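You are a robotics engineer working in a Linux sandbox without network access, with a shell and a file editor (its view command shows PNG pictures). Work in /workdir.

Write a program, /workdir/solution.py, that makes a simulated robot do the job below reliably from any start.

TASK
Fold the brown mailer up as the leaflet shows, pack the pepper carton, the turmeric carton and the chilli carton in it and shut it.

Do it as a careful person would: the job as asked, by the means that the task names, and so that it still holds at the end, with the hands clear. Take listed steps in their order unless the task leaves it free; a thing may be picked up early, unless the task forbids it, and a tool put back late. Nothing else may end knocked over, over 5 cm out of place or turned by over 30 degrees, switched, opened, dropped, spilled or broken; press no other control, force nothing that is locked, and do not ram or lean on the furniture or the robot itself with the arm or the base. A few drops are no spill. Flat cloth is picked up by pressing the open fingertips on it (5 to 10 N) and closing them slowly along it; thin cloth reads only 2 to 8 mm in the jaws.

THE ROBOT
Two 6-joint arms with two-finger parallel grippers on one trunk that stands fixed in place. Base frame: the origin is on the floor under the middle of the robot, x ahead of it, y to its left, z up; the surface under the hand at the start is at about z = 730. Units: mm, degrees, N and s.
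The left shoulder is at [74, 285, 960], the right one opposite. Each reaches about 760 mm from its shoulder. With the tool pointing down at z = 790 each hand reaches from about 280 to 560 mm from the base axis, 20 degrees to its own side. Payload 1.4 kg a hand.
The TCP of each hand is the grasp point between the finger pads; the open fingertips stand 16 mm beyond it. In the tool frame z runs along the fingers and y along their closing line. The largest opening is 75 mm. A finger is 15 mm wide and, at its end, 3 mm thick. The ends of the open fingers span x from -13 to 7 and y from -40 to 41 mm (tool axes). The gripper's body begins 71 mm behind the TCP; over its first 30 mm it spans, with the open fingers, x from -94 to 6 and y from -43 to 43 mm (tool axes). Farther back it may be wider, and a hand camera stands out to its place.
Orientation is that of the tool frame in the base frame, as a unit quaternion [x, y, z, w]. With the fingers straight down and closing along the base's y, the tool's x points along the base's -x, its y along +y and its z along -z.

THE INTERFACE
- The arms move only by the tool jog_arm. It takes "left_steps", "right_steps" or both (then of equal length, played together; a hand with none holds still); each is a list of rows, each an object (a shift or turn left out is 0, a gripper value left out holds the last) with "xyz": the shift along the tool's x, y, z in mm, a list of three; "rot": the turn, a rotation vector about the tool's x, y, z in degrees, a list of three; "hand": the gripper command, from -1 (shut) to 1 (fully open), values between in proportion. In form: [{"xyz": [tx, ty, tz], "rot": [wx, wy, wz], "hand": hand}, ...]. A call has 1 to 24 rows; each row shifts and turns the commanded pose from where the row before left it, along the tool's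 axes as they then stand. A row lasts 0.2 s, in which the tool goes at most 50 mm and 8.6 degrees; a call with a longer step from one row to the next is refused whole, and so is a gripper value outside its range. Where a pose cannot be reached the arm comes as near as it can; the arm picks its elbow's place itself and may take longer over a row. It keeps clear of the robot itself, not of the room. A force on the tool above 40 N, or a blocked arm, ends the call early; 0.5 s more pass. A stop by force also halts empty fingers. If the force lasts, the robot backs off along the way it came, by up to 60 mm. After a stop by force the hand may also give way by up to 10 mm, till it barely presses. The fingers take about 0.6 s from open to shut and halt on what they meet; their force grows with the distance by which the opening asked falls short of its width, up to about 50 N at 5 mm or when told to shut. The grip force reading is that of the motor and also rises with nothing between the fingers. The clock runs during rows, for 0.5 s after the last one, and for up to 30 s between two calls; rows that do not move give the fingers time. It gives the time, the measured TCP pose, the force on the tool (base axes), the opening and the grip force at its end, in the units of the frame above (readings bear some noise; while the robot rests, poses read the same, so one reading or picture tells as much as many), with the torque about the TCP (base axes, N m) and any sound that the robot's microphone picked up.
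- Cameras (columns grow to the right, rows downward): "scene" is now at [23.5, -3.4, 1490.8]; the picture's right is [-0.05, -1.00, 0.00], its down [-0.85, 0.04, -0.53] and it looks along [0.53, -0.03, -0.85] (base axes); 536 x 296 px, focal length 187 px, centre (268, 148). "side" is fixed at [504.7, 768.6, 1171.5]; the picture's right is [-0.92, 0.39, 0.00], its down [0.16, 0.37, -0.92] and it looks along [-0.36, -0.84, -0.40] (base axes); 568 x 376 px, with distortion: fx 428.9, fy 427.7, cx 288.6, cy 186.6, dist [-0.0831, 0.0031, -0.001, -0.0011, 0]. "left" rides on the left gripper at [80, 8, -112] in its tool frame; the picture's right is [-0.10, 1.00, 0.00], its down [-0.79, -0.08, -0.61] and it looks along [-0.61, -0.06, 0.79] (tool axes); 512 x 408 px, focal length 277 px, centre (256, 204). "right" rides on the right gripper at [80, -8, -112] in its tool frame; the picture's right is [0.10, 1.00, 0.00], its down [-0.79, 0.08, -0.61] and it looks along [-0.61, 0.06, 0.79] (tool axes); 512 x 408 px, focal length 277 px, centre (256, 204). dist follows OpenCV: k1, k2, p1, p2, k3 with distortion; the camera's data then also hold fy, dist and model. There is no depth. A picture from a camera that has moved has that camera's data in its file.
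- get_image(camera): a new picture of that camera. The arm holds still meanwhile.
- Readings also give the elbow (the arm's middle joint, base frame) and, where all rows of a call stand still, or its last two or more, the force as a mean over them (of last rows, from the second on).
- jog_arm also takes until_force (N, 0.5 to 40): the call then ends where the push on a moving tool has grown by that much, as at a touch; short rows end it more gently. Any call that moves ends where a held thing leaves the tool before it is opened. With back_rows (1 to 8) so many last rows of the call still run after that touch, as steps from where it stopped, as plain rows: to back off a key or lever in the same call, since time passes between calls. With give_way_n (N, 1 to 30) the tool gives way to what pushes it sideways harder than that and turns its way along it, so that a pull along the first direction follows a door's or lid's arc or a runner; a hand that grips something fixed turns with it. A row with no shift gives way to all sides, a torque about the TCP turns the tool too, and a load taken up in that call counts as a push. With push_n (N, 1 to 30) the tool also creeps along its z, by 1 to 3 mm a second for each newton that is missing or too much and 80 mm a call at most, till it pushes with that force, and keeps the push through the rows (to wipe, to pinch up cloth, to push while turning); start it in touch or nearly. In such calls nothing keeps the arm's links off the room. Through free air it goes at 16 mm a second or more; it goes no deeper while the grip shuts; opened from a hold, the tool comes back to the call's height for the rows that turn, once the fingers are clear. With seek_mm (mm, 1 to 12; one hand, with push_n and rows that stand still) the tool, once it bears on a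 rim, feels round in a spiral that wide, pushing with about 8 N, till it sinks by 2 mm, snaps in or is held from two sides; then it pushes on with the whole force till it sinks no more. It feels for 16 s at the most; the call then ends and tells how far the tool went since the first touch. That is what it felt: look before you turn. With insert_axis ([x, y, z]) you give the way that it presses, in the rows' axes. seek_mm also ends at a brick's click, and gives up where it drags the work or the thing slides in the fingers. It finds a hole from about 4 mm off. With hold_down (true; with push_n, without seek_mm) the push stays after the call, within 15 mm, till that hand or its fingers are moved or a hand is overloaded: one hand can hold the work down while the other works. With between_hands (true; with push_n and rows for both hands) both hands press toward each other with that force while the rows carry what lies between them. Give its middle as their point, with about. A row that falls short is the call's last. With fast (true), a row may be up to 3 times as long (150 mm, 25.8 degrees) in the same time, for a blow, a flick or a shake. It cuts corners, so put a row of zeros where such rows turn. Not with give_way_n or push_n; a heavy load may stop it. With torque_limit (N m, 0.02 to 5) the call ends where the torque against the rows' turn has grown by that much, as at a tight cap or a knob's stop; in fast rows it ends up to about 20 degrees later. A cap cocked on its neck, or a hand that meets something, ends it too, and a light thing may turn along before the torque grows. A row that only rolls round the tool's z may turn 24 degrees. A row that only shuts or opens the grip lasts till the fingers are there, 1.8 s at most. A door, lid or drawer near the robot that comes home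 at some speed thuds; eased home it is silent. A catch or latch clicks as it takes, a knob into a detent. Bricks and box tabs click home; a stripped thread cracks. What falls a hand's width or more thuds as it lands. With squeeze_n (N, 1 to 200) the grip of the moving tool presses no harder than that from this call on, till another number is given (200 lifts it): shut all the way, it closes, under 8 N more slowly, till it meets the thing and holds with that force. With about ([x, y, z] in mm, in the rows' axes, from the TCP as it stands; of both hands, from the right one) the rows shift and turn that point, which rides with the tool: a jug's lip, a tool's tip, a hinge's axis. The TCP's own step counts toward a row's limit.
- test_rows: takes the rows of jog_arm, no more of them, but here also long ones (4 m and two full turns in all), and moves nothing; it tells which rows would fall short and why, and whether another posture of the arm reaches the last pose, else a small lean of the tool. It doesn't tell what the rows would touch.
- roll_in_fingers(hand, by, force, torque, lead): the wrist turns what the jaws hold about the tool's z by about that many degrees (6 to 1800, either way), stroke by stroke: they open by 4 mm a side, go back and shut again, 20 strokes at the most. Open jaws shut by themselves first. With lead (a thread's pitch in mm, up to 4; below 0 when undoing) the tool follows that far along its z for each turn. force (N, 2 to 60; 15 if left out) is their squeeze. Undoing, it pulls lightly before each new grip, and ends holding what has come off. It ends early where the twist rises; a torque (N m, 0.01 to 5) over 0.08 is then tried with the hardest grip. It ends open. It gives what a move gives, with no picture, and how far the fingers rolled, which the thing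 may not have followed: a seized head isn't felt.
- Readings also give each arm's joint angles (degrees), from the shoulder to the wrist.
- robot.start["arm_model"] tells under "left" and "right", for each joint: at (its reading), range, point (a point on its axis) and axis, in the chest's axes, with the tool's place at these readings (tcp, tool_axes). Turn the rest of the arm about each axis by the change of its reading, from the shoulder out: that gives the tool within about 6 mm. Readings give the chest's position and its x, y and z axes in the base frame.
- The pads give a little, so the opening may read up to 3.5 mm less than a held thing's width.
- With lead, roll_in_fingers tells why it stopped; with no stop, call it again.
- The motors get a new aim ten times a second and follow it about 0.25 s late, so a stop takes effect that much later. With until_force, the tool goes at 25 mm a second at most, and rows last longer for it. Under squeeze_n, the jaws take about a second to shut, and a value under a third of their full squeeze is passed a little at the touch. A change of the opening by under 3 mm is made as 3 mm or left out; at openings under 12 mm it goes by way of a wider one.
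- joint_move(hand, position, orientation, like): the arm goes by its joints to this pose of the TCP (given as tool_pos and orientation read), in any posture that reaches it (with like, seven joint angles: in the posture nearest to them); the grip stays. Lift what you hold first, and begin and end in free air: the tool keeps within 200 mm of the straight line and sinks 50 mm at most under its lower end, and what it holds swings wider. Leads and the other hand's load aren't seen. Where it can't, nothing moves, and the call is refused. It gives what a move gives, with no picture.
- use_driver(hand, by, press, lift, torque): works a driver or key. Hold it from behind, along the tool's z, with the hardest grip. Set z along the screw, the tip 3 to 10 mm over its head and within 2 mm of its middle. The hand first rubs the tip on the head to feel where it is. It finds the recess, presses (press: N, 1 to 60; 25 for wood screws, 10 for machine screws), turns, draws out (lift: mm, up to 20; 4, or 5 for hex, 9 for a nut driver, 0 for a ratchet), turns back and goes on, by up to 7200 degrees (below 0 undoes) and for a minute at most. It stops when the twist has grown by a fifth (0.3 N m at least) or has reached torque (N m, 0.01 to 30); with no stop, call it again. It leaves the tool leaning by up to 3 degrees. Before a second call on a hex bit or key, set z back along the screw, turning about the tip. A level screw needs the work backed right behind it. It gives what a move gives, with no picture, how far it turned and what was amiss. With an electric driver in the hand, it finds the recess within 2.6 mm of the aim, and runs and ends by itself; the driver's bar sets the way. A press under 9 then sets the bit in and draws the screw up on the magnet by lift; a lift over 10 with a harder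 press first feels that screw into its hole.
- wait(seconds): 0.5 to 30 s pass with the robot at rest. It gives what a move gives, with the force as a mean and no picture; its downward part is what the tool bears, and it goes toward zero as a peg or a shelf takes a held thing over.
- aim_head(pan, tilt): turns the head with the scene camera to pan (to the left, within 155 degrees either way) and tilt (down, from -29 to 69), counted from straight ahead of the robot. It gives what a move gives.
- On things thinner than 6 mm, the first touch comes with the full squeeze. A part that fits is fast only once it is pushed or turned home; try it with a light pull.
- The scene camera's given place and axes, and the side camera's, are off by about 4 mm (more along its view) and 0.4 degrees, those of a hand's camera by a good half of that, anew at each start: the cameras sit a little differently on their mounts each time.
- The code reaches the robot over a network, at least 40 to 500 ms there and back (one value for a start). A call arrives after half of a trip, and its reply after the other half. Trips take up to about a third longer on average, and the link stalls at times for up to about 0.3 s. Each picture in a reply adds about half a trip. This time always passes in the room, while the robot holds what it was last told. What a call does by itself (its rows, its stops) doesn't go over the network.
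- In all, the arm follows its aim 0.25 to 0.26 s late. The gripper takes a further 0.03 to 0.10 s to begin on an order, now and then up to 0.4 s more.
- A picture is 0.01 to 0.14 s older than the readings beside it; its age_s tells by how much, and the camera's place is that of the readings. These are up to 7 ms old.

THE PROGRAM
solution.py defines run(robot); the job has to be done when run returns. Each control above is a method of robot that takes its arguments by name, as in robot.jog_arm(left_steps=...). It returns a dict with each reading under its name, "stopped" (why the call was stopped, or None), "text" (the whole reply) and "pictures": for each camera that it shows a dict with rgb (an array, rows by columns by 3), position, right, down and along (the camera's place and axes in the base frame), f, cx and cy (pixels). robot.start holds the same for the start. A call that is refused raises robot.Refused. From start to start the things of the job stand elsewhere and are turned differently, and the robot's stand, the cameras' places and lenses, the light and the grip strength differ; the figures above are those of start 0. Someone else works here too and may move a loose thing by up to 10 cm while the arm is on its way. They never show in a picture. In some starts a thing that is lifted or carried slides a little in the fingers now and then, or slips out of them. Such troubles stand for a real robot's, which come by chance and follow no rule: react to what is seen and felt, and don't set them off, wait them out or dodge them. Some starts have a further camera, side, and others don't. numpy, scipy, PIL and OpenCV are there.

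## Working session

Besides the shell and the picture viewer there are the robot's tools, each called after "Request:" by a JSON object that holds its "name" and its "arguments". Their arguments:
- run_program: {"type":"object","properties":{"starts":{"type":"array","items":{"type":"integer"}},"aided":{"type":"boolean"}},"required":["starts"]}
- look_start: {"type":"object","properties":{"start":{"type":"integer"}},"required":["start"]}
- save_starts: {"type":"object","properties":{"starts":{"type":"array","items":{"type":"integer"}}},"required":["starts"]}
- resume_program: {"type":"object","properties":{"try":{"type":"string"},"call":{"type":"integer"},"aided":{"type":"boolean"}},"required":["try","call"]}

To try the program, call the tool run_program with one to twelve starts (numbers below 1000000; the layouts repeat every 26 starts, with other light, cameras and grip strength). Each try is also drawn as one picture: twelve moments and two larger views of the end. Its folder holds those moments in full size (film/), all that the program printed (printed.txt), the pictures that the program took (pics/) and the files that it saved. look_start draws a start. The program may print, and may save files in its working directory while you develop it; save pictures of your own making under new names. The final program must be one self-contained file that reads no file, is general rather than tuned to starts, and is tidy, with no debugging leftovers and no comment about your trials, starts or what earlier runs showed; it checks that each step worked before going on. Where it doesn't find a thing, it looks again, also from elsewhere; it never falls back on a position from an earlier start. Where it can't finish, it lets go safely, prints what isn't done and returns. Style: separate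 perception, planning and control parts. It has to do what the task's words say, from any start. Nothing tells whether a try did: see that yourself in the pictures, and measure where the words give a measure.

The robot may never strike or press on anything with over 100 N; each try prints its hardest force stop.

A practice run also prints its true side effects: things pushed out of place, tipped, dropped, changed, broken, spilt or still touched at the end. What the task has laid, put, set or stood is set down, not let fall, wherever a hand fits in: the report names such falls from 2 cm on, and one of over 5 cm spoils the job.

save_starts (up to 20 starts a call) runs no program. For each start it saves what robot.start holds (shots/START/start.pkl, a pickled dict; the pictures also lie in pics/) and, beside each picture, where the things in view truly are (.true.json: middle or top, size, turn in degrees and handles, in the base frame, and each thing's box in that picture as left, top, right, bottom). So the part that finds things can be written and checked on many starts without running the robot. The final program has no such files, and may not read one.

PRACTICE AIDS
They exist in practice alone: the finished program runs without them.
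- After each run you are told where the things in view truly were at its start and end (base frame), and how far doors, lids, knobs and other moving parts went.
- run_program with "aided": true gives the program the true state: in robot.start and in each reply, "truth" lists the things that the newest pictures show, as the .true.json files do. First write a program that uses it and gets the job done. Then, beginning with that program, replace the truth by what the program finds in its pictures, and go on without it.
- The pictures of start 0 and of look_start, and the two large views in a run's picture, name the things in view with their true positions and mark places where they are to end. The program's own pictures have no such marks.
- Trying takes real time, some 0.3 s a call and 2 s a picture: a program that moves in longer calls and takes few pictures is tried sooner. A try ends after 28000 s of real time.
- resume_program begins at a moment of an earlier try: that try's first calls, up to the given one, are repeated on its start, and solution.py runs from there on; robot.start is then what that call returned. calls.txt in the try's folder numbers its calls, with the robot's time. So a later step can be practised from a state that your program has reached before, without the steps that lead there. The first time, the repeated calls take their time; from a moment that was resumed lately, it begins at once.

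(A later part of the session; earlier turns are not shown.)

```bash
cd /workdir && cat src/blank.py src/solid.py src/world.py src/strokes.py
```

```text
def mirrored(points):
    return [(-u, v) for u, v in points]


def symmetric(half):
    return half + mirrored(half[::-1])


def make_panels():
    """The blank, flat: name -> (parent, hinge point, hinge axis, outline). u points right, v to the lid."""
    notch = [(10.5, -98), (9.1, -92.8), (5.2, -88.9), (0.01, -87.5)]
    tuck = [(75, 188), (75, 216), (72.3, 226), (65, 233.3), (55, 236)]
    panels = {
        'base': (None, (0, 0), X, symmetric([(85.5, -46), (85.5, 46)])),
        'front': ('base', (0, -46), -X, symmetric([(83, -46), (83, -98)] + notch)),
        'back': ('base', (0, 46), X, symmetric([(83, 46), (83, 98)])),
        'lid': ('back', (0, 98), X, symmetric([(77, 98), (77, 188)])),
        'tuck': ('lid', (0, 188), X, symmetric(tuck))}
    ear = [(83, 48.5), (121, 48.5), (125, 52), (125, 80), (96, 96), (83, 96.5)]
    wing = [(77, 101), (85, 102.5), (95, 107), (105, 116), (114, 127), (121, 138), (121, 168), (77, 183)]
    inner = [(143, -43), (192.5, -40.5), (192.5, -9), (194.5, -8), (194.5, 8), (192.5, 9), (192.5, 40.5), (143, 43)]
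    for side, s in (('R', 1), ('L', -1)):
        for name, parent, u, outline in (
                ('fear', 'front', 83, [(u, -v) for u, v in ear]), ('bear', 'back', 83, ear), ('wing', 'lid', 77, wing),
                ('outer', 'base', 85.5, [(85.5, -47), (138, -47), (138, 47), (85.5, 47)]),
                ('top', 'outer' + side, 138, [(138, -43.5), (143, -43.5), (143, 43.5), (138, 43.5)]),
                ('inner', 'top' + side, 143, inner)):
            panels[name + side] = (parent, (s * u, 0), -s * Y, outline if s > 0 else mirrored(outline))
    return {n: (p, np.array([*h, 0.0]), a, np.array([[*q, 0.0] for q in o])) for n, (p, h, a, o) in panels.items()}


PANELS = make_panels()


def panel_frames(angles):
    """Where each panel's flat outline goes in the mailer's frame at these fold angles."""
    frames = {}
    for name, (parent, hinge, axis, _) in PANELS.items():
        frames[name] = np.eye(4) if parent is None else frames[parent] @ turn_about(hinge, axis, angles.get(name, 0.0))
    return frames


def make_labels():
    image = np.full((1000, 1000), -1, np.int16)
    for k, (_, _, _, outline) in enumerate(PANELS.values()):
        cv2.fillPoly(image, [np.int32((outline[:, :2] + 250) * 32)], k, shift=4)
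    return image


LABELS = make_labels()


def panel_at(points):
    """The number of the panel at these points of the flat blank, or -1."""
    cells = np.clip(np.rint((points[..., :2] + 250) * 2), 0, 999).astype(int)
    return LABELS[cells[..., 1], cells[..., 0]]


def block(x, y, z, radius=0.0):
    """A box with rounded edges: (frame, half sizes of its core, radius)."""
    lo, hi = np.sort(np.array([x, y, z], float), axis=1).T
    return pose(np.eye(3), (lo + hi) / 2), (hi - lo) / 2 - radius, radius


def capsule(a, b, radius):
    a, b = np.asarray(a, float), np.asarray(b, float)
    z = unit(b - a)
    x = unit(np.cross(z, [0.3, 0.5, 0.8]))
    return pose(np.column_stack([x, np.cross(z, x), z]), (a + b) / 2), np.array([0, 0, np.linalg.norm(b - a) / 2]), radius


class Solids:
    """A set of rounded boxes."""

    def __init__(self, frames, halves, radii):
        self.frames, self.halves, self.radii = np.array(frames), np.array(halves), np.array(radii)
        grids = []
        for half, radius in zip(self.halves, self.radii):
            ticks = [np.linspace(-h, h, 1 + int(np.ceil(2 * h / max(25.0, radius)))) for h in half]
            grids.append(np.stack(np.meshgrid(*ticks), -1).reshape(-1, 3))
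        self.owner = np.repeat(np.arange(len(grids)), [len(g) for g in grids])
        self.grid = np.concatenate(grids)

    def placed(self, frames):
        other = copy(self)
        other.frames = frames
        return other

    def distances(self, points):
        """The distance of each point from each solid, below zero inside it."""
        local = (points[None] - self.frames[:, None, :3, 3]) @ self.frames[:, :3, :3]
        out = np.abs(local) - self.halves[:, None]
        return np.linalg.norm(np.maximum(out, 0), axis=2) + np.minimum(out.max(2), 0) - self.radii[:, None]

    def beads(self):
        """Points on the cores, with the radius around each."""
        frames = self.frames[self.owner]
        return np.einsum('nij,nj->ni', frames[:, :3, :3], self.grid) + frames[:, :3, 3], self.radii[self.owner]


class ArmShape:
    """The room that an arm takes up."""
    FINGER = [(16, 2, -9, 4), (2, -12, -16, 6), (-12, -24, -28, 11), (-24, -36, -44, 16), (-36, -51, -70, 23), (-51, -66, -80, 23)]

    def __init__(self, kin, side):
        self.kin = kin
        camera = np.array([80, -8 * side, -112])
        hand = [block((-94, 6), (-43, 43), (-101, -66), 4), capsule((-44, 0, -115), (-44, 0, -175), 30),
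                block(*np.column_stack([camera - 13, camera + 13]), 5), capsule((-20, 0, -125), camera, 5)]
        p, a = kin.points, kin.axes
        wrist = apply(kin.home, kin.wrist)
        out = unit(p[4] - wrist)
        fingers = [block((back, 7), (0, s * thick), (z0, z1)) for z0, z1, back, thick in self.FINGER for s in (-1, 1)]
        parts = [(5, kin.home @ T, half, radius) for T, half, radius in fingers + hand] + [
            (3, *capsule(wrist + 45 * out, wrist + 70 * out, 30)), (3, *capsule(p[3], wrist + 55 * out, 22)),
            (2, *capsule(p[3] - 15 * a[3], p[3] + 15 * a[3], 32)), (2, *capsule(p[2], p[3], 33))]
        self.links = [part[0] for part in parts]
        self.shut = Solids(*list(zip(*parts))[1:])
        self.spread = np.zeros_like(self.shut.frames)
        self.spread[:len(fingers), :3, 3] = np.outer([-0.5, 0.5] * len(self.FINGER), kin.home[:3, 1])

    def solids(self, q, opening, mount):
        links = mount @ np.array(self.kin.frames(q))
        return self.shut.placed(links[self.links] @ (self.shut.frames + opening * self.spread))


TRUNK = Solids(*zip(block((-200, 162), (-430, 430), (793, 860)), *(capsule((60, y, 860), (60, y, 985), 66) for y in (-300, 300))))


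def panel_points(step=9.0):
    """Points spread over each panel and along its rim."""
    out = {}
    for name, (_, _, _, outline) in PANELS.items():
        rim = [a + (b - a) * t for a, b in zip(outline, np.roll(outline, -1, 0))
               for t in np.arange(0, 1, step / max(step, np.linalg.norm(b - a)))]
        lo, hi = outline.min(0), outline.max(0)
        contour = outline[:, :2].astype(np.float32)
        grid = [(u, v, 0.0) for u in np.arange(lo[0], hi[0], 1.6 * step) for v in np.arange(lo[1], hi[1], 1.6 * step)
                if cv2.pointPolygonTest(contour, (float(u), float(v)), True) > 4]
        out[name] = np.array(rim + grid)
    return out


PANEL_POINTS = panel_points()
SUFFIX = {RIGHT: 'R', LEFT: 'L'}
LOWEST = 'the lowest corner of the fingertips'
BOARD, BOARD_Z, BOARD_THICKNESS = np.array([900.0, 360.0]), 740.0, 10.0
CARTON = np.array([40.0, 62.0, 17.0])
CARTON_TOP = np.array([(u, v, 0.5) for u in (-0.5, 0, 0.5) for v in (-0.5, -0.17, 0.17, 0.5)]) * CARTON
CARTON_CORNERS = np.array([(u, v, z) for u in (-0.5, 0.5) for v in (-0.5, 0.5) for z in (-0.5, 0.5)]) * CARTON


class World:
    """What is known of the things on the board. The board's y points away from the robot."""
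    LEAFLET_GAP, LEAFLET_LEAN = 28.0, np.radians(30)

    def __init__(self):
        self.board = self.mailer = None
        self.angles = {name: 0.0 for name in PANELS if name != 'base'}
        self.cartons = {}

    def board_margin(self, points):
        """How far inside the board's edge these points are."""
        return (BOARD / 2 - np.abs((points[..., :2] - self.board[:2, 3]) @ self.board[:2, :2])).min(-1)

    def headroom(self, points):
        """How far points are above the board and in front of the leaflet, which leans back behind its far edge."""
        if self.board is None:
            return points[:, 2] - BOARD_Z
        _, y, z = apply(inv(self.board), points).T
        return np.minimum(z, (BOARD[1] / 2 + self.LEAFLET_GAP - y) * np.cos(self.LEAFLET_LEAN) + z * np.sin(self.LEAFLET_LEAN))

    def card(self, frame=None):
        """Points all over the mailer, where it is or at another pose."""
        frame, folds = self.mailer if frame is None else frame, panel_frames(self.angles)
        return np.concatenate([apply(frame @ folds[name], points) for name, points in PANEL_POINTS.items()])

    def obstacles(self, but=None):
        """Points on all that stands above the board, with one carton left out."""
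        points = [np.zeros((0, 3)) if self.mailer is None else self.card()]
        points = np.concatenate(points + [apply(T, CARTON_TOP) for name, T in self.cartons.items() if name != but])
        return points[points[:, 2] > BOARD_Z + 4]

    def in_box(self, name):
        return name in self.cartons and (np.abs(apply(inv(self.mailer), self.cartons[name][:3, 3])[:2]) < [70, 32]).all()

    def locked(self, side):
        """Whether a side wall stands by itself: one that is not latched springs half open."""
        return self.angles['outer' + SUFFIX[side]] > 80

    def free_to_roll(self, side):
        """Whether a side wall would pass the lid's wing, and its top come down on the back ear and not shut it out."""
        wing = 'wing' + SUFFIX[side]
        return self.angles['back'] > 79 and apply(panel_frames(self.angles)[wing], PANEL_POINTS[wing])[:, 1].min() > 41

    def loose_flaps(self):
        """The creases that a passing hand can turn."""
        ears = [ear + S for side, S in SUFFIX.items() for ear in ('fear', 'bear') if not self.locked(side)]
        return ['lid', 'tuck', 'wingR', 'wingL'] + ears + ['front', 'back'] * (len(ears) == 4)


class Hand:
    """Aims of one hand, given in a frame and written for the right hand: the left one's are mirrored in u."""

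    def __init__(self, frame, side, lean=(0, 0), camera=-45.0, tip=TIP, opening=0.0):
        self.frame, self.side = frame, side
        self.usual = dict(lean=lean, camera=camera, tip=tip, opening=opening)

    def __call__(self, u, v, z, force=(0, 0, 0), **changes):
        style = {**self.usual, **changes}
        (lean_u, lean_v), s = style['lean'], self.side
        camera = style['camera'] if s == RIGHT else 180 - style['camera']
        R = from_rotvec([-lean_v, s * lean_u, 0]) @ rot(Z, camera) @ np.diag([1.0, -1.0, -1.0])
        if style['tip'] is LOWEST:
            tip = TIP + np.clip(-8 * R[2], -1, 1) * [7, 3 + style['opening'] / 2, 0]
        else:
            tip = np.array(style['tip'], float) * [1, s, 1]
        F = self.frame[:3, :3]
        return Aim(apply(self.frame, [s * u, v, z]), F @ R, tip, F @ (np.array(force, float) * [s, 1, 1]), float(style['opening']))


@dataclass
class Key:
    """An aim of the working hand, and the crease angles to expect when it is there."""
    aim: Aim
    angles: dict = field(default_factory=dict)


def polar(hand, hinge, out):
    """Aims about a level crease: radius, fold angle and the push that the crease needs."""
    hinge, out = np.array([*hinge, 0.0]), np.array([*out, 0.0])

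    def at(radius, angle, push=0.0, **style):
        c, s = np.cos(np.radians(angle)), np.sin(np.radians(angle))
        return hand(*(hinge + radius * (c * out + s * Z)), force=push * (c * Z - s * out), **style)
    return at


class Strokes:
    """The ways of the fingers for each fold, laid out on the mailer as it was last seen.

    Card springs back to a little over half of its fold, so each crease is folded almost flat to leave it square."""

    def __init__(self, world):
        self.world = world

    def hand(self, side, **style):
        return Hand(self.world.mailer, side, **style)

    def press(self, side, u, v, lean, camera):
        return self.hand(side, lean=lean, camera=camera, tip=LOWEST)(u, v, 1, force=(0, 0, -15))

    def flap_press(self, side):
        """Both fingertips, wide apart, on a side flap: they keep the blank from turning."""
        return self.hand(side, lean=(40, 0), camera=0, tip=(7, 0, 16), opening=54)(160, 0, 1, force=(0, 0, -22))

    def wall_grip(self, side, u, lean, frame=None):
        """The front wall between the fingers."""
        return Hand(self.world.mailer if frame is None else frame, side, (lean, 0), 0, (0, 0, 0))(u, -46, 37)

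    def tipped(self, aim, side, angle):
        """An aim that rides with the mailer as this is tipped over its bottom edge on one side."""
        T = turn_about(apply(self.world.mailer, [side * 85, 0, 0]), self.world.mailer[:3, 1], side * angle)
        return replace(aim, point=apply(T, aim.point) + 2 * Z, R=T[:3, :3] @ aim.R, force=np.zeros(3))

    def front_wall(self):
        """Under the corner that overhangs the board; up and over; and back."""
        hand = self.hand(RIGHT, lean=(5, -16), camera=0, tip=(2, 0, 16))
        at = polar(hand, (70, -46), (0, -1))
        fold = lambda *angles: [Key(at(39, angle), {'front': angle}) for angle in angles]
        return ([Key(hand(70, -114, 18)), Key(hand(70, -112, -9)), Key(hand(70, -87, -8))] + fold(10, 32, 55),
                fold(75, 95, 115, 135, 148, 158), fold(140, 115, 90) + [Key(at(45, 60), {'front': 88})])

    def behind_back(self, radius, angle, push, lean, back, lid=0):
        at = polar(self.hand(RIGHT, camera=-90, tip=(4, 0, 16)), (52, 46), (0, 1))
        return Key(at(radius, angle, push, lean=lean), {'back': back, 'lid': lid})

    def under_lid(self, u, v, z, lean=(54, -4), back=0, lid=0, wing=0):
        return Key(self.hand(RIGHT, lean=lean, camera=-90, tip=(4, 0, 16))(u, v, z), {'back': back, 'lid': lid, 'wingR': wing})

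    def lid_lift(self):
        """From under the wing up to past square, back, and out to the right."""
        under, behind = self.under_lid, self.behind_back
        return [under(78, 149, 11, (54, -4), 12, 5, 28), under(54, 143, 26, (54, -2), 25, 8, 44), under(52, 128, 56, (53, 2), 38, 12, 40),
                under(52, 104, 76, (52, 6), 52, 16, 28), *self.back_rise(), behind(74, 114, 2.5, (36, 8), 110, 6), behind(76, 85, 0, (46, 12), 80),
                behind(78, 62, 0, (50, 10), 62), under(52, 114, 42, (52, 6), 53, 0, 23), under(150, 136, 40, (52, 2), 53, 0, 23)]

    def back_rise(self):
        behind = self.behind_back
        return [behind(78, 66, 2, (50, 10), 62, 12), behind(76, 85, 2.2, (46, 12), 80, 14), behind(75, 105, 2.5, (40, 10), 100, 10)]

    def back_wall(self):
        """In behind the back wall and up; over until the lid lies on the base; and away."""
        under, behind, back = self.under_lid, self.behind_back, self.world.angles['back']
        way_in = [under(150, 136, 40, (52, 2), back, 0, 23), behind(78, min(back - 20, 50), 0, (52, 6), back)]
        over = [behind(56, 141, 4, (20, 3), 140, 6), behind(45, 151, 6, (14, 0), 150), behind(44, 155, 7, (12, 0), 154, -5)]
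        away = [behind(48, 140, 0, (24, 5), 135), behind(46, 110, 0, (42, 10), 108), behind(44, 85, 0, (48, 14), 88), behind(44, 60, 0, (48, 14), 88),
                under(135, 78, 45, (48, 14), 88, 0, 18)]
        return way_in + self.back_rise() + [behind(72, 125, 3, (30, 6), 120, 8)], over, away

    def ear(self, side, wall):
        """A fingertip's way round an ear's crease, and away. The back wall gives, the less the lower its ear is pressed."""
        rest, ear, keys = self.world.angles[wall], wall[0] + 'ear', []
        if wall == 'front':
            table = [(-45, rest, (34, -73), (28, -3), 0), (0, rest, (36, -73), (32, -3), 0), (45, rest, (38, -73), (38, 0), 0),
                     (90, rest, (40, -73), (38, 0), 0), (130, rest, (41, -73), (34, 0), -10), (168, rest, (39, -73), (32, 0), -20)]
        else:
            start = min(self.world.angles[ear + SUFFIX[side]] - 28, -45)
            table = [(start, rest, (29, 70), (42, 8), -90), (0, rest + 2, (29, 69), (44, 4), -90), (45, 87, (30, 65), (54, -10), -100),
                     (90, 86, (32, 61), (56, -22), -111), (125, 80, (34, 58), (53, -35), -123), (166, 74, (34, 58), (51, -41), -128)]
        for angle, tilt, (radius, v), lean, camera in table:
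            frame = panel_frames({wall: tilt, ear + 'R': angle})[ear + 'R']
            aim = self.hand(side, lean=lean, camera=camera)(*apply(frame, [83 + radius, v, -4]), force=frame[:3, 2] * max(angle, 0) / 70)
            keys.append(Key(aim, {wall: tilt, ear + SUFFIX[side]: max(angle, 0)}))
        return keys, [keys[4], Key(keys[4].aim.backed(60), {wall: rest if wall == 'front' else 80, ear + SUFFIX[side]: 90})]

    def side_wall(self, side):
        """The inner finger's way under a side flap, up and over; then both fingers close on the double wall."""
        hand, S = self.hand(side, camera=-90, lean=(45, -10)), SUFFIX[side]

        def key(outer, over, lean, opening=0.0):
            frame = panel_frames({'outerR': outer, 'topR': over / 2, 'innerR': over / 2})['innerR']
            aim = hand(*apply(frame, [178, -6, -2]), force=frame[:3, 2] * min(over, 80) / 35, lean=lean, opening=opening, tip=(0, opening / 2 + 1, 16))
            return Key(aim, {'outer' + S: outer, 'top' + S: over / 2, 'inner' + S: over / 2})

        under = [hand(228, -10, 24), hand(214, -10, 7), hand(180, -8, 7)]
        roll = [key(8, 6, (45, -10)), key(22, 20, (45, -14)), key(45, 41, (42, -20)), key(68, 60, (34, -26), 20), key(85, 80, (24, -28), 50),
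                key(86, 110, (20, -28), 50)]
        shut = [Key(hand(79, -6, 27, lean=(10, -28), opening=26)), Key(self.wall_clamp(side, 0, 22, u=81)),
                Key(self.wall_clamp(side), {'outer' + S: 90, 'top' + S: 82, 'inner' + S: 98})]
        return under, roll, shut

    def over_wall(self, side):
        """The inner finger's way onto a side wall that has sprung half open."""
        hand = self.hand(side, camera=-90, lean=(34, -28), opening=50, tip=(0, 26, 16))
        return [Key(hand(u, -6, z)) for u, z in ((98, 80), (92, 58), (55, 56))]

    def wall_clamp(self, side, tilt=0, opening=0, force=(0, 0, 0), u=83):
        """A side wall between the fingers; tilted inwards they press its foot home."""
        return self.hand(side, camera=-90, lean=(-tilt, -28))(u, -6, 26, opening=opening, force=force)

    def lid_frame(self, slope, back=None):
        """The frame of the lid's crease: u along it, z along the lid and v out of its outer face."""
        back = np.radians(self.world.angles['back'] if back is None else back)
        return self.world.mailer @ pose(rot(X, slope - 90), [0, 46 + 52 * np.cos(back), 52 * np.sin(back)])

    def lid_hand(self, side, slope):
        return Hand(self.lid_frame(slope), side, lean=(70, 0), camera=0)

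    def lid_grip(self, side, slope, opening=0.0):
        """The lid between the fingers, from its side."""
        return self.lid_hand(side, slope)(59, 0, 29, opening=opening)

    def lid_release(self, side, slope):
        """The front finger gives way to the wing as it springs back, and the hand draws off sideways."""
        hand = self.lid_hand(side, slope)
        wide, out = hand(59, 2, 29, tip=(0, -28, 16), opening=56), hand.frame[:3, 1]
        return [hand(59, 0, 29), wide, wide.backed(45).moved(4 * out), wide.backed(75).moved(8 * out)]

    def wing(self, side, slope):
        """The back finger's way round a wing's crease; it ends with the wing squeezed flat onto the lid."""
        hand, wing = self.lid_hand(side, slope), 'wing' + SUFFIX[side]

        def key(angle, radius, opening):
            c, s = np.cos(np.radians(angle)), np.sin(np.radians(angle))
            push = max(angle, 0) / 55 * (opening > 30)
            return Key(hand(77 + radius * c + 2 * s, 2 * c - radius * s, 44 - max(angle - 90, 0) / 7, force=(-push * s, -push * c, 0),
                            tip=(0, opening / 2 + 1, 16), opening=opening), {wing: max(angle, 0)})

        return [key(-40, 32, 50), key(0, 32, 50), key(45, 32, 52), key(90, 32, 56), key(125, 31, 52), key(150, 27, 34), key(165, 22, 16),
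                Key(self.lid_grip(side, slope), {wing: 172})]

    def wing_spread(self, side, slope):
        """A fingertip's way inside a wing that stands too far in, out to the side with it, and away."""
        hand, lid = self.hand(side, lean=(25, -48), camera=-90), inv(self.world.mailer) @ self.lid_frame(slope)
        inside, outside = (hand(*apply(lid, [u, -28, 58])) for u in (54, 80))
        return [inside.backed(45), inside, outside, outside.towards(inside, 0.5), outside.towards(inside, 0.5).backed(45)]

    def tuck(self, side, slope, tuck, opening, lean=0, push=0.0, inward=0.0):
        """The front finger on the tuck's outer face, with the other finger behind the lid."""
        lid, c, s = self.lid_frame(slope), np.cos(np.radians(tuck)), np.sin(np.radians(tuck))
        point = apply(lid, [0, 2 * c - 33 * s, 90 - inward + 33 * c + 2 * s])
        hand = Hand(pose(self.world.mailer[:3, :3] @ rot(X, lean), point), side, (25, 0), 0, (7, opening / 2 + 1, 16), opening)
        return Key(replace(hand(12, 0, 0), force=-push * lid[:3, :3] @ [0, c, s]), {'lid': slope - self.world.angles['back'], 'tuck': max(tuck, 0)})

    def lid_top(self, side, slope, opening, lean, force):
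        """The back finger on the lid's outer face."""
        frame = pose(self.world.mailer[:3, :3] @ rot(X, lean), apply(self.lid_frame(slope), [0, 1.5, 58]))
        aim = Hand(frame, side, (25, 0), 0, (7, -opening / 2 - 1, 16), opening)(12, 0, 0)
        return Key(replace(aim, force=-force * Z), {'lid': slope - self.world.angles['back'], 'tuck': 92})
```

```bash
cd /workdir && cat src/arms.py src/stage.py src/main.py
```

```text
RIGHT, LEFT = 1, -1
TIP = np.array([0.0, 0.0, 16.0])


class Trouble(Exception):
    """A step that cannot be carried on as planned."""


class NoWay(Trouble):
    """A place to which a hand finds no way."""


class Failure(Exception):
    """A step that did not work for all its tries."""


@dataclass
class Aim:
    """Where a point of the hand shall be, how the hand is turned and opened, and how hard it pushes there."""
    point: np.ndarray
    R: np.ndarray
    tip: np.ndarray = field(default_factory=TIP.copy)
    force: np.ndarray = field(default_factory=lambda: np.zeros(3))
    opening: float = 0.0

    def pose(self):
        return pose(self.R, self.point - self.R @ self.tip)

    def moved(self, shift):
        return replace(self, point=self.point + shift, force=np.zeros(3))

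    def backed(self, way):
        return self.moved(-way * self.R[:, 2])

    def opened(self, opening):
        return replace(self, opening=float(opening))

    def towards(self, goal, t):
        mix = lambda a, b: a + (b - a) * t
        return Aim(mix(self.point, goal.point), self.R @ from_rotvec(t * rotvec(self.R.T @ goal.R)),
                   mix(self.tip, goal.tip), mix(self.force, goal.force), mix(self.opening, goal.opening))


class Arm:
    """One arm: its geometry as calibrated, and what it was last told."""
    STIFFNESS = np.array([280.0, 280.0, 280.0, 22.0, 20.0, 15.0])
    USUAL = np.array([10.0, 40.0, 95.0, 35.0, 75.0, 0.0])

    def __init__(self, side, start):
        self.side = side
        self.name = 'right' if side == RIGHT else 'left'
        self.kin = Kinematics(start['arm_model'][self.name], np.array(start['chest position']))
        self.shape = ArmShape(self.kin, side)
        along, right = unit([-0.61, 0.061 * side, 0.792]), unit([0.1 * side, 1, 0])
        self.eye_design = pose(np.column_stack([right, np.cross(along, right), along]), [80, -8 * side, -111.5])
        self.set_errors(np.zeros(24))
        self.read(start)
        self.sent_opening = self.width
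        self.forget()

    def set_errors(self, errors):
        """Six numbers each: the foot's pose, the joints' offsets, how these change with the angle, and the camera's seat."""
        self.errors = errors
        foot, self.zeros, self.slopes, seat = errors.reshape(4, 6)
        self.mount = nudge(self.kin.base, foot)
        self.eye = self.eye_design @ nudge(np.zeros(3), seat)

    def recalibrate(self, errors):
        """Takes a new calibration; the hand stays where it is, so its aim changes."""
        q = self.solve(replace(self.aim, force=np.zeros(3)))
        self.set_errors(errors)
        T = self.pose_at(q)
        self.aim = replace(self.aim, point=apply(T, self.aim.tip), R=T[:3, :3])

    def swing(self, q):
        return np.sin(np.radians(q - self.USUAL))

    def offsets(self, q):
        return self.zeros + self.slopes * self.swing(q)

    def read(self, reply):
        n = self.name
        self.reading = pose(Rot.from_quat(reply[n + '_orientation']).as_matrix(), reply[n + '_tool_pos'])
        self.width = reply[n + '_gripper_width']
        self.force = np.array(reply.get(n + '_mean force', reply[n + '_contact_force']))

    def forget(self):
        """Take the measured pose for the commanded one."""
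        self.command = self.reading.copy()
        self.rest_at(self.joints(), self.sent_opening)

    def rest_at(self, q, opening):
        T = self.pose_at(q)
        self.aim = Aim(apply(T, TIP), T[:3, :3], opening=opening)

    def joints(self):
        return self.kin.ik(self.reading)

    def pose_at(self, q):
        return self.mount @ self.kin.fk(q + self.offsets(q))

    def where(self, tip=None):
        """Where a point of the hand is by the readings."""
        return apply(self.pose_at(self.joints()), self.aim.tip if tip is None else tip)

    def solve(self, aim):
        """The joint command for an aim, its push included."""
        q = self.kin.ik(inv(self.mount) @ aim.pose())
        if aim.force.any():
            q = q + np.degrees(self.kin.torques(q, apply(inv(self.mount), aim.point), aim.force) / self.STIFFNESS)
        return q - self.offsets(q - self.offsets(q))

    def margin(self, aim):
        return self.kin.margin(self.solve(aim))

    def nearest(self, aim):
        """The aim, with the hand leaned about its point as little as the joints need."""
        if self.margin(aim) > 1.5:
            return aim
        leaned = lambda turn: replace(aim, R=from_rotvec(turn) @ aim.R)
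        turn, _ = climb(lambda turn: min(self.margin(leaned(turn)), 2) - 0.2 * np.linalg.norm(turn), np.zeros(3), [4, 4, 4])
        return leaned(turn) if np.linalg.norm(turn) < 11 else aim

    def solids(self, q, opening):
        return self.shape.solids(q + self.offsets(q), opening, self.mount)


class Driver:
    """Turns aims and joint paths into the robot's rows."""
    ROWS, ROW_MM, ROW_DEG = 24, 48.0, 8.3

    def __init__(self, robot):
        self.robot = robot
        self.arms = {side: Arm(side, robot.start) for side in (RIGHT, LEFT)}
        self.heard = ''

    def note(self, reply):
        for arm in self.arms.values():
            arm.read(reply)
        self.reply = reply
        self.heard += str(reply.get('heard') or '')

    def sounds(self):
        """What was heard since this was last asked."""
        heard, self.heard = self.heard, ''
        return heard

    def move(self, ways, speed=60.0, rest=0):
        """Each hand goes through its aims on straight lines; the hands pass aims of the same number together."""
        ways = {s: [self.arms[s].nearest(aim) for aim in (w if isinstance(w, list) else [w])] for s, w in ways.items()}
        count = max(map(len, ways.values()))
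        ways = {s: [self.arms[s].aim] + w + w[-1:] * (count - len(w)) for s, w in ways.items()}
        paths = {s: [] for s in ways}
        for k in range(count):
            rows = max(self.rows_between(w[k], w[k + 1], speed) for w in ways.values())
            for s, w in ways.items():
                for t in np.arange(1, rows + 1) / rows:
                    aim = w[k].towards(w[k + 1], t)
                    q = self.arms[s].solve(aim)
                    if self.arms[s].kin.margin(q) < 0:
                        raise NoWay(f'the {self.arms[s].name} hand does not reach {aim.point.round()}')
                    paths[s].append((q, aim.opening))
        self.play(paths, rest)
        for s, w in ways.items():
            self.arms[s].aim = w[-1]

    @staticmethod
    def rows_between(a, b, speed):
        way = np.linalg.norm(b.point - a.point) + np.linalg.norm(b.force - a.force) + abs(b.opening - a.opening) / 3
        return max(1, int(np.ceil(max(way / (0.2 * speed), np.linalg.norm(rotvec(a.R.T @ b.R)) / 6.0) - 1e-6)))

    def play(self, paths, rest=0):
        """Runs lists of (joint angles, opening), one entry a row or more where the step is too long."""
        count = max(map(len, paths.values())) + rest
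        paths = {s: p + p[-1:] * (count - len(p)) for s, p in paths.items()}
        rows = {s: [] for s in paths}
        for k in range(count):
            poses = {s: self.arms[s].kin.fk(p[k][0]) for s, p in paths.items()}
            steps = {s: inv(self.arms[s].command) @ T for s, T in poses.items()}
            parts = 1 + int(max(self.haste(D, paths[s][max(k - 1, 0)][0], paths[s][k][0]) for s, D in steps.items()))
            for s, D in steps.items():
                rows[s] += self.split(self.arms[s], D, parts, paths[s][k][1], paths[s][-1][1])
                self.arms[s].command = poses[s]
        total = len(next(iter(rows.values())))
        size = int(np.ceil(total / np.ceil(total / self.ROWS)))
        for k in range(0, total, size):
            self.note(self.robot.jog_arm(**{self.arms[s].name + '_steps': r[k:k + size] for s, r in rows.items()}))
            hitch = self.reply['stopped'] or next((key for key in self.reply if 'out of reach' in key), None)
            if hitch:
                for s in rows:
                    self.arms[s].sent_opening = self.arms[s].width
                    self.arms[s].forget()
                raise (Trouble if self.reply['stopped'] else NoWay)(hitch)

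    def haste(self, step, before, after):
        """How many rows a step is worth; an elbow that is almost straight has to go slowly."""
        elbow = 5 * abs(after[2] - before[2]) / max(min(before[2], after[2]), 20)
        return max(np.linalg.norm(step[:3, 3]) / self.ROW_MM, np.linalg.norm(rotvec(step[:3, :3])) / self.ROW_DEG, elbow)

    @staticmethod
    def split(arm, D, parts, opening, last_opening):
        turn = rotvec(D[:3, :3]) / parts
        rows = [{'xyz': (from_rotvec(turn * k).T @ D[:3, 3] / parts).round(4).tolist(), 'rot': turn.round(5).tolist()}
                for k in range(parts)]
        change = abs(opening - arm.sent_opening)
        if change >= 3 or (change > 0.5 and opening == last_opening):
            rows[0]['hand'] = float(np.clip(opening / 37.5 - 1, -1, 1))
            arm.sent_opening = opening
        return rows

    def wait(self, seconds):
        self.note(self.robot.wait(seconds=seconds))


def way_between(first, last, count):
    """Poses along a straight, evenly turning way over the board."""
    turn = wrap(heading(last) - heading(first))
    return [pose(rot(Z, turn * t) @ first[:3, :3], first[:3, 3] + (last - first)[:3, 3] * t) for t in np.linspace(0, 1, count)]


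class Stager:
    """Picks places on the board, and how the hands stand there so that they keep clear of things and of the robot."""
    TIPS = 6
    BEST_PLACE, OVERHANG = np.array([382.0, 4.0]), 16.0
    SLOTS = [(-42, -48.5), (5, -3), (47, 43)]
    LANES = np.array([(u, v, 0) for u in range(100, 201, 20) for v in range(110, 191, 20)]
                     + [(s * u, v, 0) for s in (-1, 1) for u in range(190, 271, 20) for v in range(-45, 26, 14)])

    def __init__(self, arms, world):
        self.arms, self.world = arms, world

    def room(self, side, aim, things):
        """The least clearance of an arm at an aim, its joints' limits included."""
        arm = self.arms[side]
        q = arm.solve(replace(aim, force=np.zeros(3)))
        margin = arm.kin.margin(q)
        if margin < -10:
            return 1.5 * margin
        solids = arm.solids(q, aim.opening)
        beads, sizes = solids.beads()
        each = solids.distances(things).min(1, initial=99)
        each[:self.TIPS] += 5
        floor = (self.world.headroom(beads) - sizes)[solids.owner >= self.TIPS].min() + 4
        return min(1.5 * margin, floor, (TRUNK.distances(beads) - sizes).min() - 8, each.min())

    def gap(self, aims):
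        """How far the arms are apart at these aims."""
        right, left = (self.arms[side].solids(self.arms[side].solve(aims[side]), aims[side].opening) for side in (RIGHT, LEFT))
        beads, sizes = left.beads()
        return (right.distances(beads) - sizes).min()

    def work_place(self, at_edge=False):
        """Where the mailer faces the robot; at the edge, the right corner of its flat front wall overhangs the board."""
        board, corner = self.world.board, apply(level(0, 0, -90, 0), [70, -87, 0])
        spots = np.mgrid[-400:401, slice(1) if at_edge else slice(-9, 28, 3), :1].reshape(3, -1).T - (BOARD[1] / 2 + self.OVERHANG) * Y
        spots = (apply(board, spots) - corner)[:, :2]
        return level(*spots[np.argmin((spots - self.BEST_PLACE) ** 2 @ [3, 1])], -90, BOARD_Z + 1)

    def taken_ground(self, goal):
        """Points on the board that the blank passes on its way to a goal, or the fingers as they slide under it there."""
        points = [self.world.card(frame) for frame in way_between(self.world.mailer, goal, 9)] + [apply(goal, self.LANES)]
        points.append(apply(self.work_place(), self.LANES[self.LANES[:, 1] < 100]))
        return cKDTree(np.concatenate(points)[:, :2])

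    def in_the_way(self, goal):
        ground = self.taken_ground(goal)
        return [name for name, T in self.world.cartons.items() if ground.query(apply(T, CARTON_TOP)[:, :2])[0].min() < 14]

    def nearer_hand(self, name):
        return min(self.arms, key=lambda side: np.linalg.norm(self.arms[side].kin.base - self.world.cartons[name][:3, 3]))

    def free_spot(self, side, name, ground=None):
        """A place on the board to which a carton can be drawn straight, and where the hand can take it however it lies."""
        start, base = self.world.cartons[name][:2, 3], self.arms[side].kin.base[:2]
        spots = np.mgrid[200:720:10, -460:461:10].reshape(2, -1).T.astype(float)
        others = [apply(T, CARTON_TOP) for other, T in self.world.cartons.items() if other != name]
        things = cKDTree(np.concatenate([self.world.card()] + others)[:, :2])
        lines = start + (spots - start)[:, None] * np.linspace(0.1, 1, 10)[:, None]
        length = np.linalg.norm(spots - start, axis=1)
        needs = [self.world.board_margin(spots) - 42, length - 30, things.query(lines)[0].min(1) - min(42, things.query(start)[0] - 4)]
        if ground:
            needs.append(ground.query(spots)[0] - 60)
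        wishes = [spots[:, 0] - 320, 515 - np.linalg.norm(spots - base, axis=1), things.query(spots)[0] - 70]
        score = 10 * np.minimum(needs, 0).sum(0) + np.minimum(np.min(wishes, 0), 25) * (0.3 if ground else 1) - 0.06 * length
        return spots[np.argmax(score)]

    def facing(self, side, point):
        """A frame on the board whose v points away from an arm's foot."""
        out = point[:2] - self.arms[side].kin.base[:2]
        return level(*point[:2], np.degrees(np.arctan2(out[1], out[0])) - 90, BOARD_Z)

    def carton_pull(self, side, name, goal):
        """A fingertip on a carton's top, where it lies and at its goal."""
        first, things = self.world.cartons[name][:2, 3], self.world.obstacles(but=name)

        def finger(point, lean, camera):
            aim = Hand(self.facing(side, point), side, lean, camera, LOWEST)(0, 0, CARTON[2])
            room = min(self.room(side, way, things) for way in (aim.moved(-8 * Z), aim.opened(60).backed(55)))
            return min(room, 14) - 0.05 * np.hypot(*lean) - 0.02 * abs(camera + 90), aim

        leans = [(u, v) for u in (0, -25, 25) for v in range(-60, 41, 10)]
        ends = first, goal + unit(goal - first) * (12 + 0.06 * np.linalg.norm(goal - first))
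        pairs = [[max((finger(end, lean, camera) for lean in leans), key=lambda f: f[0]) for end in ends] for camera in (-90, -30, -150, 10)]
        return [aim for _, aim in max(pairs, key=lambda pair: min(pair[0][0], pair[1][0]))]

    def carton_hold(self, side, frame, lean, opening):
        return Hand(frame, side, lean=(0, -lean), camera=-90, opening=opening)(0, -3, 0)

    def carton_grip(self, side, name):
        """How far the hand leans, and its aim, to take a carton across its width; None where there is no room for it."""
        things, options = self.world.obstacles(but=name), []
        for lean in (22, 27, 32, 37):
            for half in (0, 180):
                aim = self.carton_hold(side, self.world.cartons[name] @ pose(rot(Z, half)), lean, 66)
                room = min(self.room(side, aim.moved(z * Z), things) for z in (0, 45))
                options.append((min(room, 12) - 0.1 * abs(lean - 34), lean, aim))
        room, *grip = max(options, key=lambda option: option[0])
        return grip if room > 4 else None

    def held_carton(self, aim, lean):
        """The pose of a carton in a hand at an aim."""
        return aim.pose() @ inv(self.carton_hold(RIGHT, np.eye(4), lean, 0).pose())

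    def carton_place(self, side, lean, nudge=0.0):
        """Aims over the first free slot, down in it and at its end. Near a wall the carton is tilted."""
        packed = [apply(inv(self.world.mailer), T[:3, 3])[0] for name, T in self.world.cartons.items() if self.world.in_box(name)]
        down, home = max(self.SLOTS, key=lambda slot: min([abs(slot[1] - u) for u in packed] + [30]))

        def hold(u, lift):
            tilt = np.clip((abs(u) - 32) * 0.75, 0, 14)
            frame = self.world.mailer @ pose(rot(Y, -np.sign(u) * tilt), [u, 6, 9.5 + lift + tilt / 3])
            return self.carton_hold(side, frame, lean, 30)

        return hold(down + nudge, 72), hold(down + nudge, 1.5), hold(home, 0)

    def drag(self, goal):
        """The way of the blank in one stroke towards a goal, and of the two fingertips that press on it."""
        first, turn = self.world.mailer, wrap(heading(goal) - heading(self.world.mailer))
        pivot = pose(p=[0, 60, 0])
        strokes = int(np.ceil(abs(turn) / 50 + 1e-6))
        frames = [F @ inv(pivot) for F in way_between(first @ pivot, goal @ pivot, 6 * strokes + 1)[:7]]
        across = frames[3][1, :3]
        ring = 12 * np.array([(np.cos(a), np.sin(a), 0) for a in np.arange(8) * np.pi / 4])
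        things, options = self.world.obstacles(), []
        for v, half, left, camera in product((0, 30, 60, 100, 140), (110, 90, 70), (0, 25, 50), (-70, -40)):
            spots = {s: v * Y + (left - s * half) * across for s in self.arms}
            if any((panel_at(spot + ring) < 0).any() for spot in spots.values()):
                continue
            ways = {s: [Hand(level(*apply(F, spot)[:2], -90, BOARD_Z + 1), s, (7, -6), camera, LOWEST)(0, 0, 1) for F in frames]
                    for s, spot in spots.items()}
            ends = [{s: way[k] for s, way in ways.items()} for k in (0, -1)]
            room = [min(self.room(s, aim, things), self.world.board_margin(aim.point) - 14) for end in ends for s, aim in end.items()]
            room += [self.gap(end) - 18 for end in ends]
            options.append((min(*room, 12) + 0.06 * half - 0.01 * (v + left) - 0.002 * camera, ways))
        return frames[-1], max(options, key=lambda option: option[0])[1]

    def viewpoint(self, side, frame, spot, lean, camera, distance):
        """An aim at which a spot of a frame lies in the clear upper part of a hand's picture."""
        return Hand(frame, side, lean, camera, np.array([80, -8, -112]) + distance * unit([-0.36, 0.03, 0.93]), 75)(*spot)

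    def aside(self, side):
        """A hand out of the head's view of the board."""
        return Hand(level(300, 0, -90, BOARD_Z), side, lean=(10, -10), opening=75)(430, -20, 240)

    def at_rest(self, side):
        """A hand beside the mailer, out of the other's way."""
        return Hand(level(*self.world.mailer[:2, 3], -90, BOARD_Z), side, lean=(20, -10), camera=-60, opening=75)(190, -30, 130)


def run(robot):
    job = Job(robot)
    try:
        job.work()
    except (Failure, Trouble, robot.Refused) as failure:
        print(f'Not done: {failure}, and the steps after it.')
        job.give_up()
```

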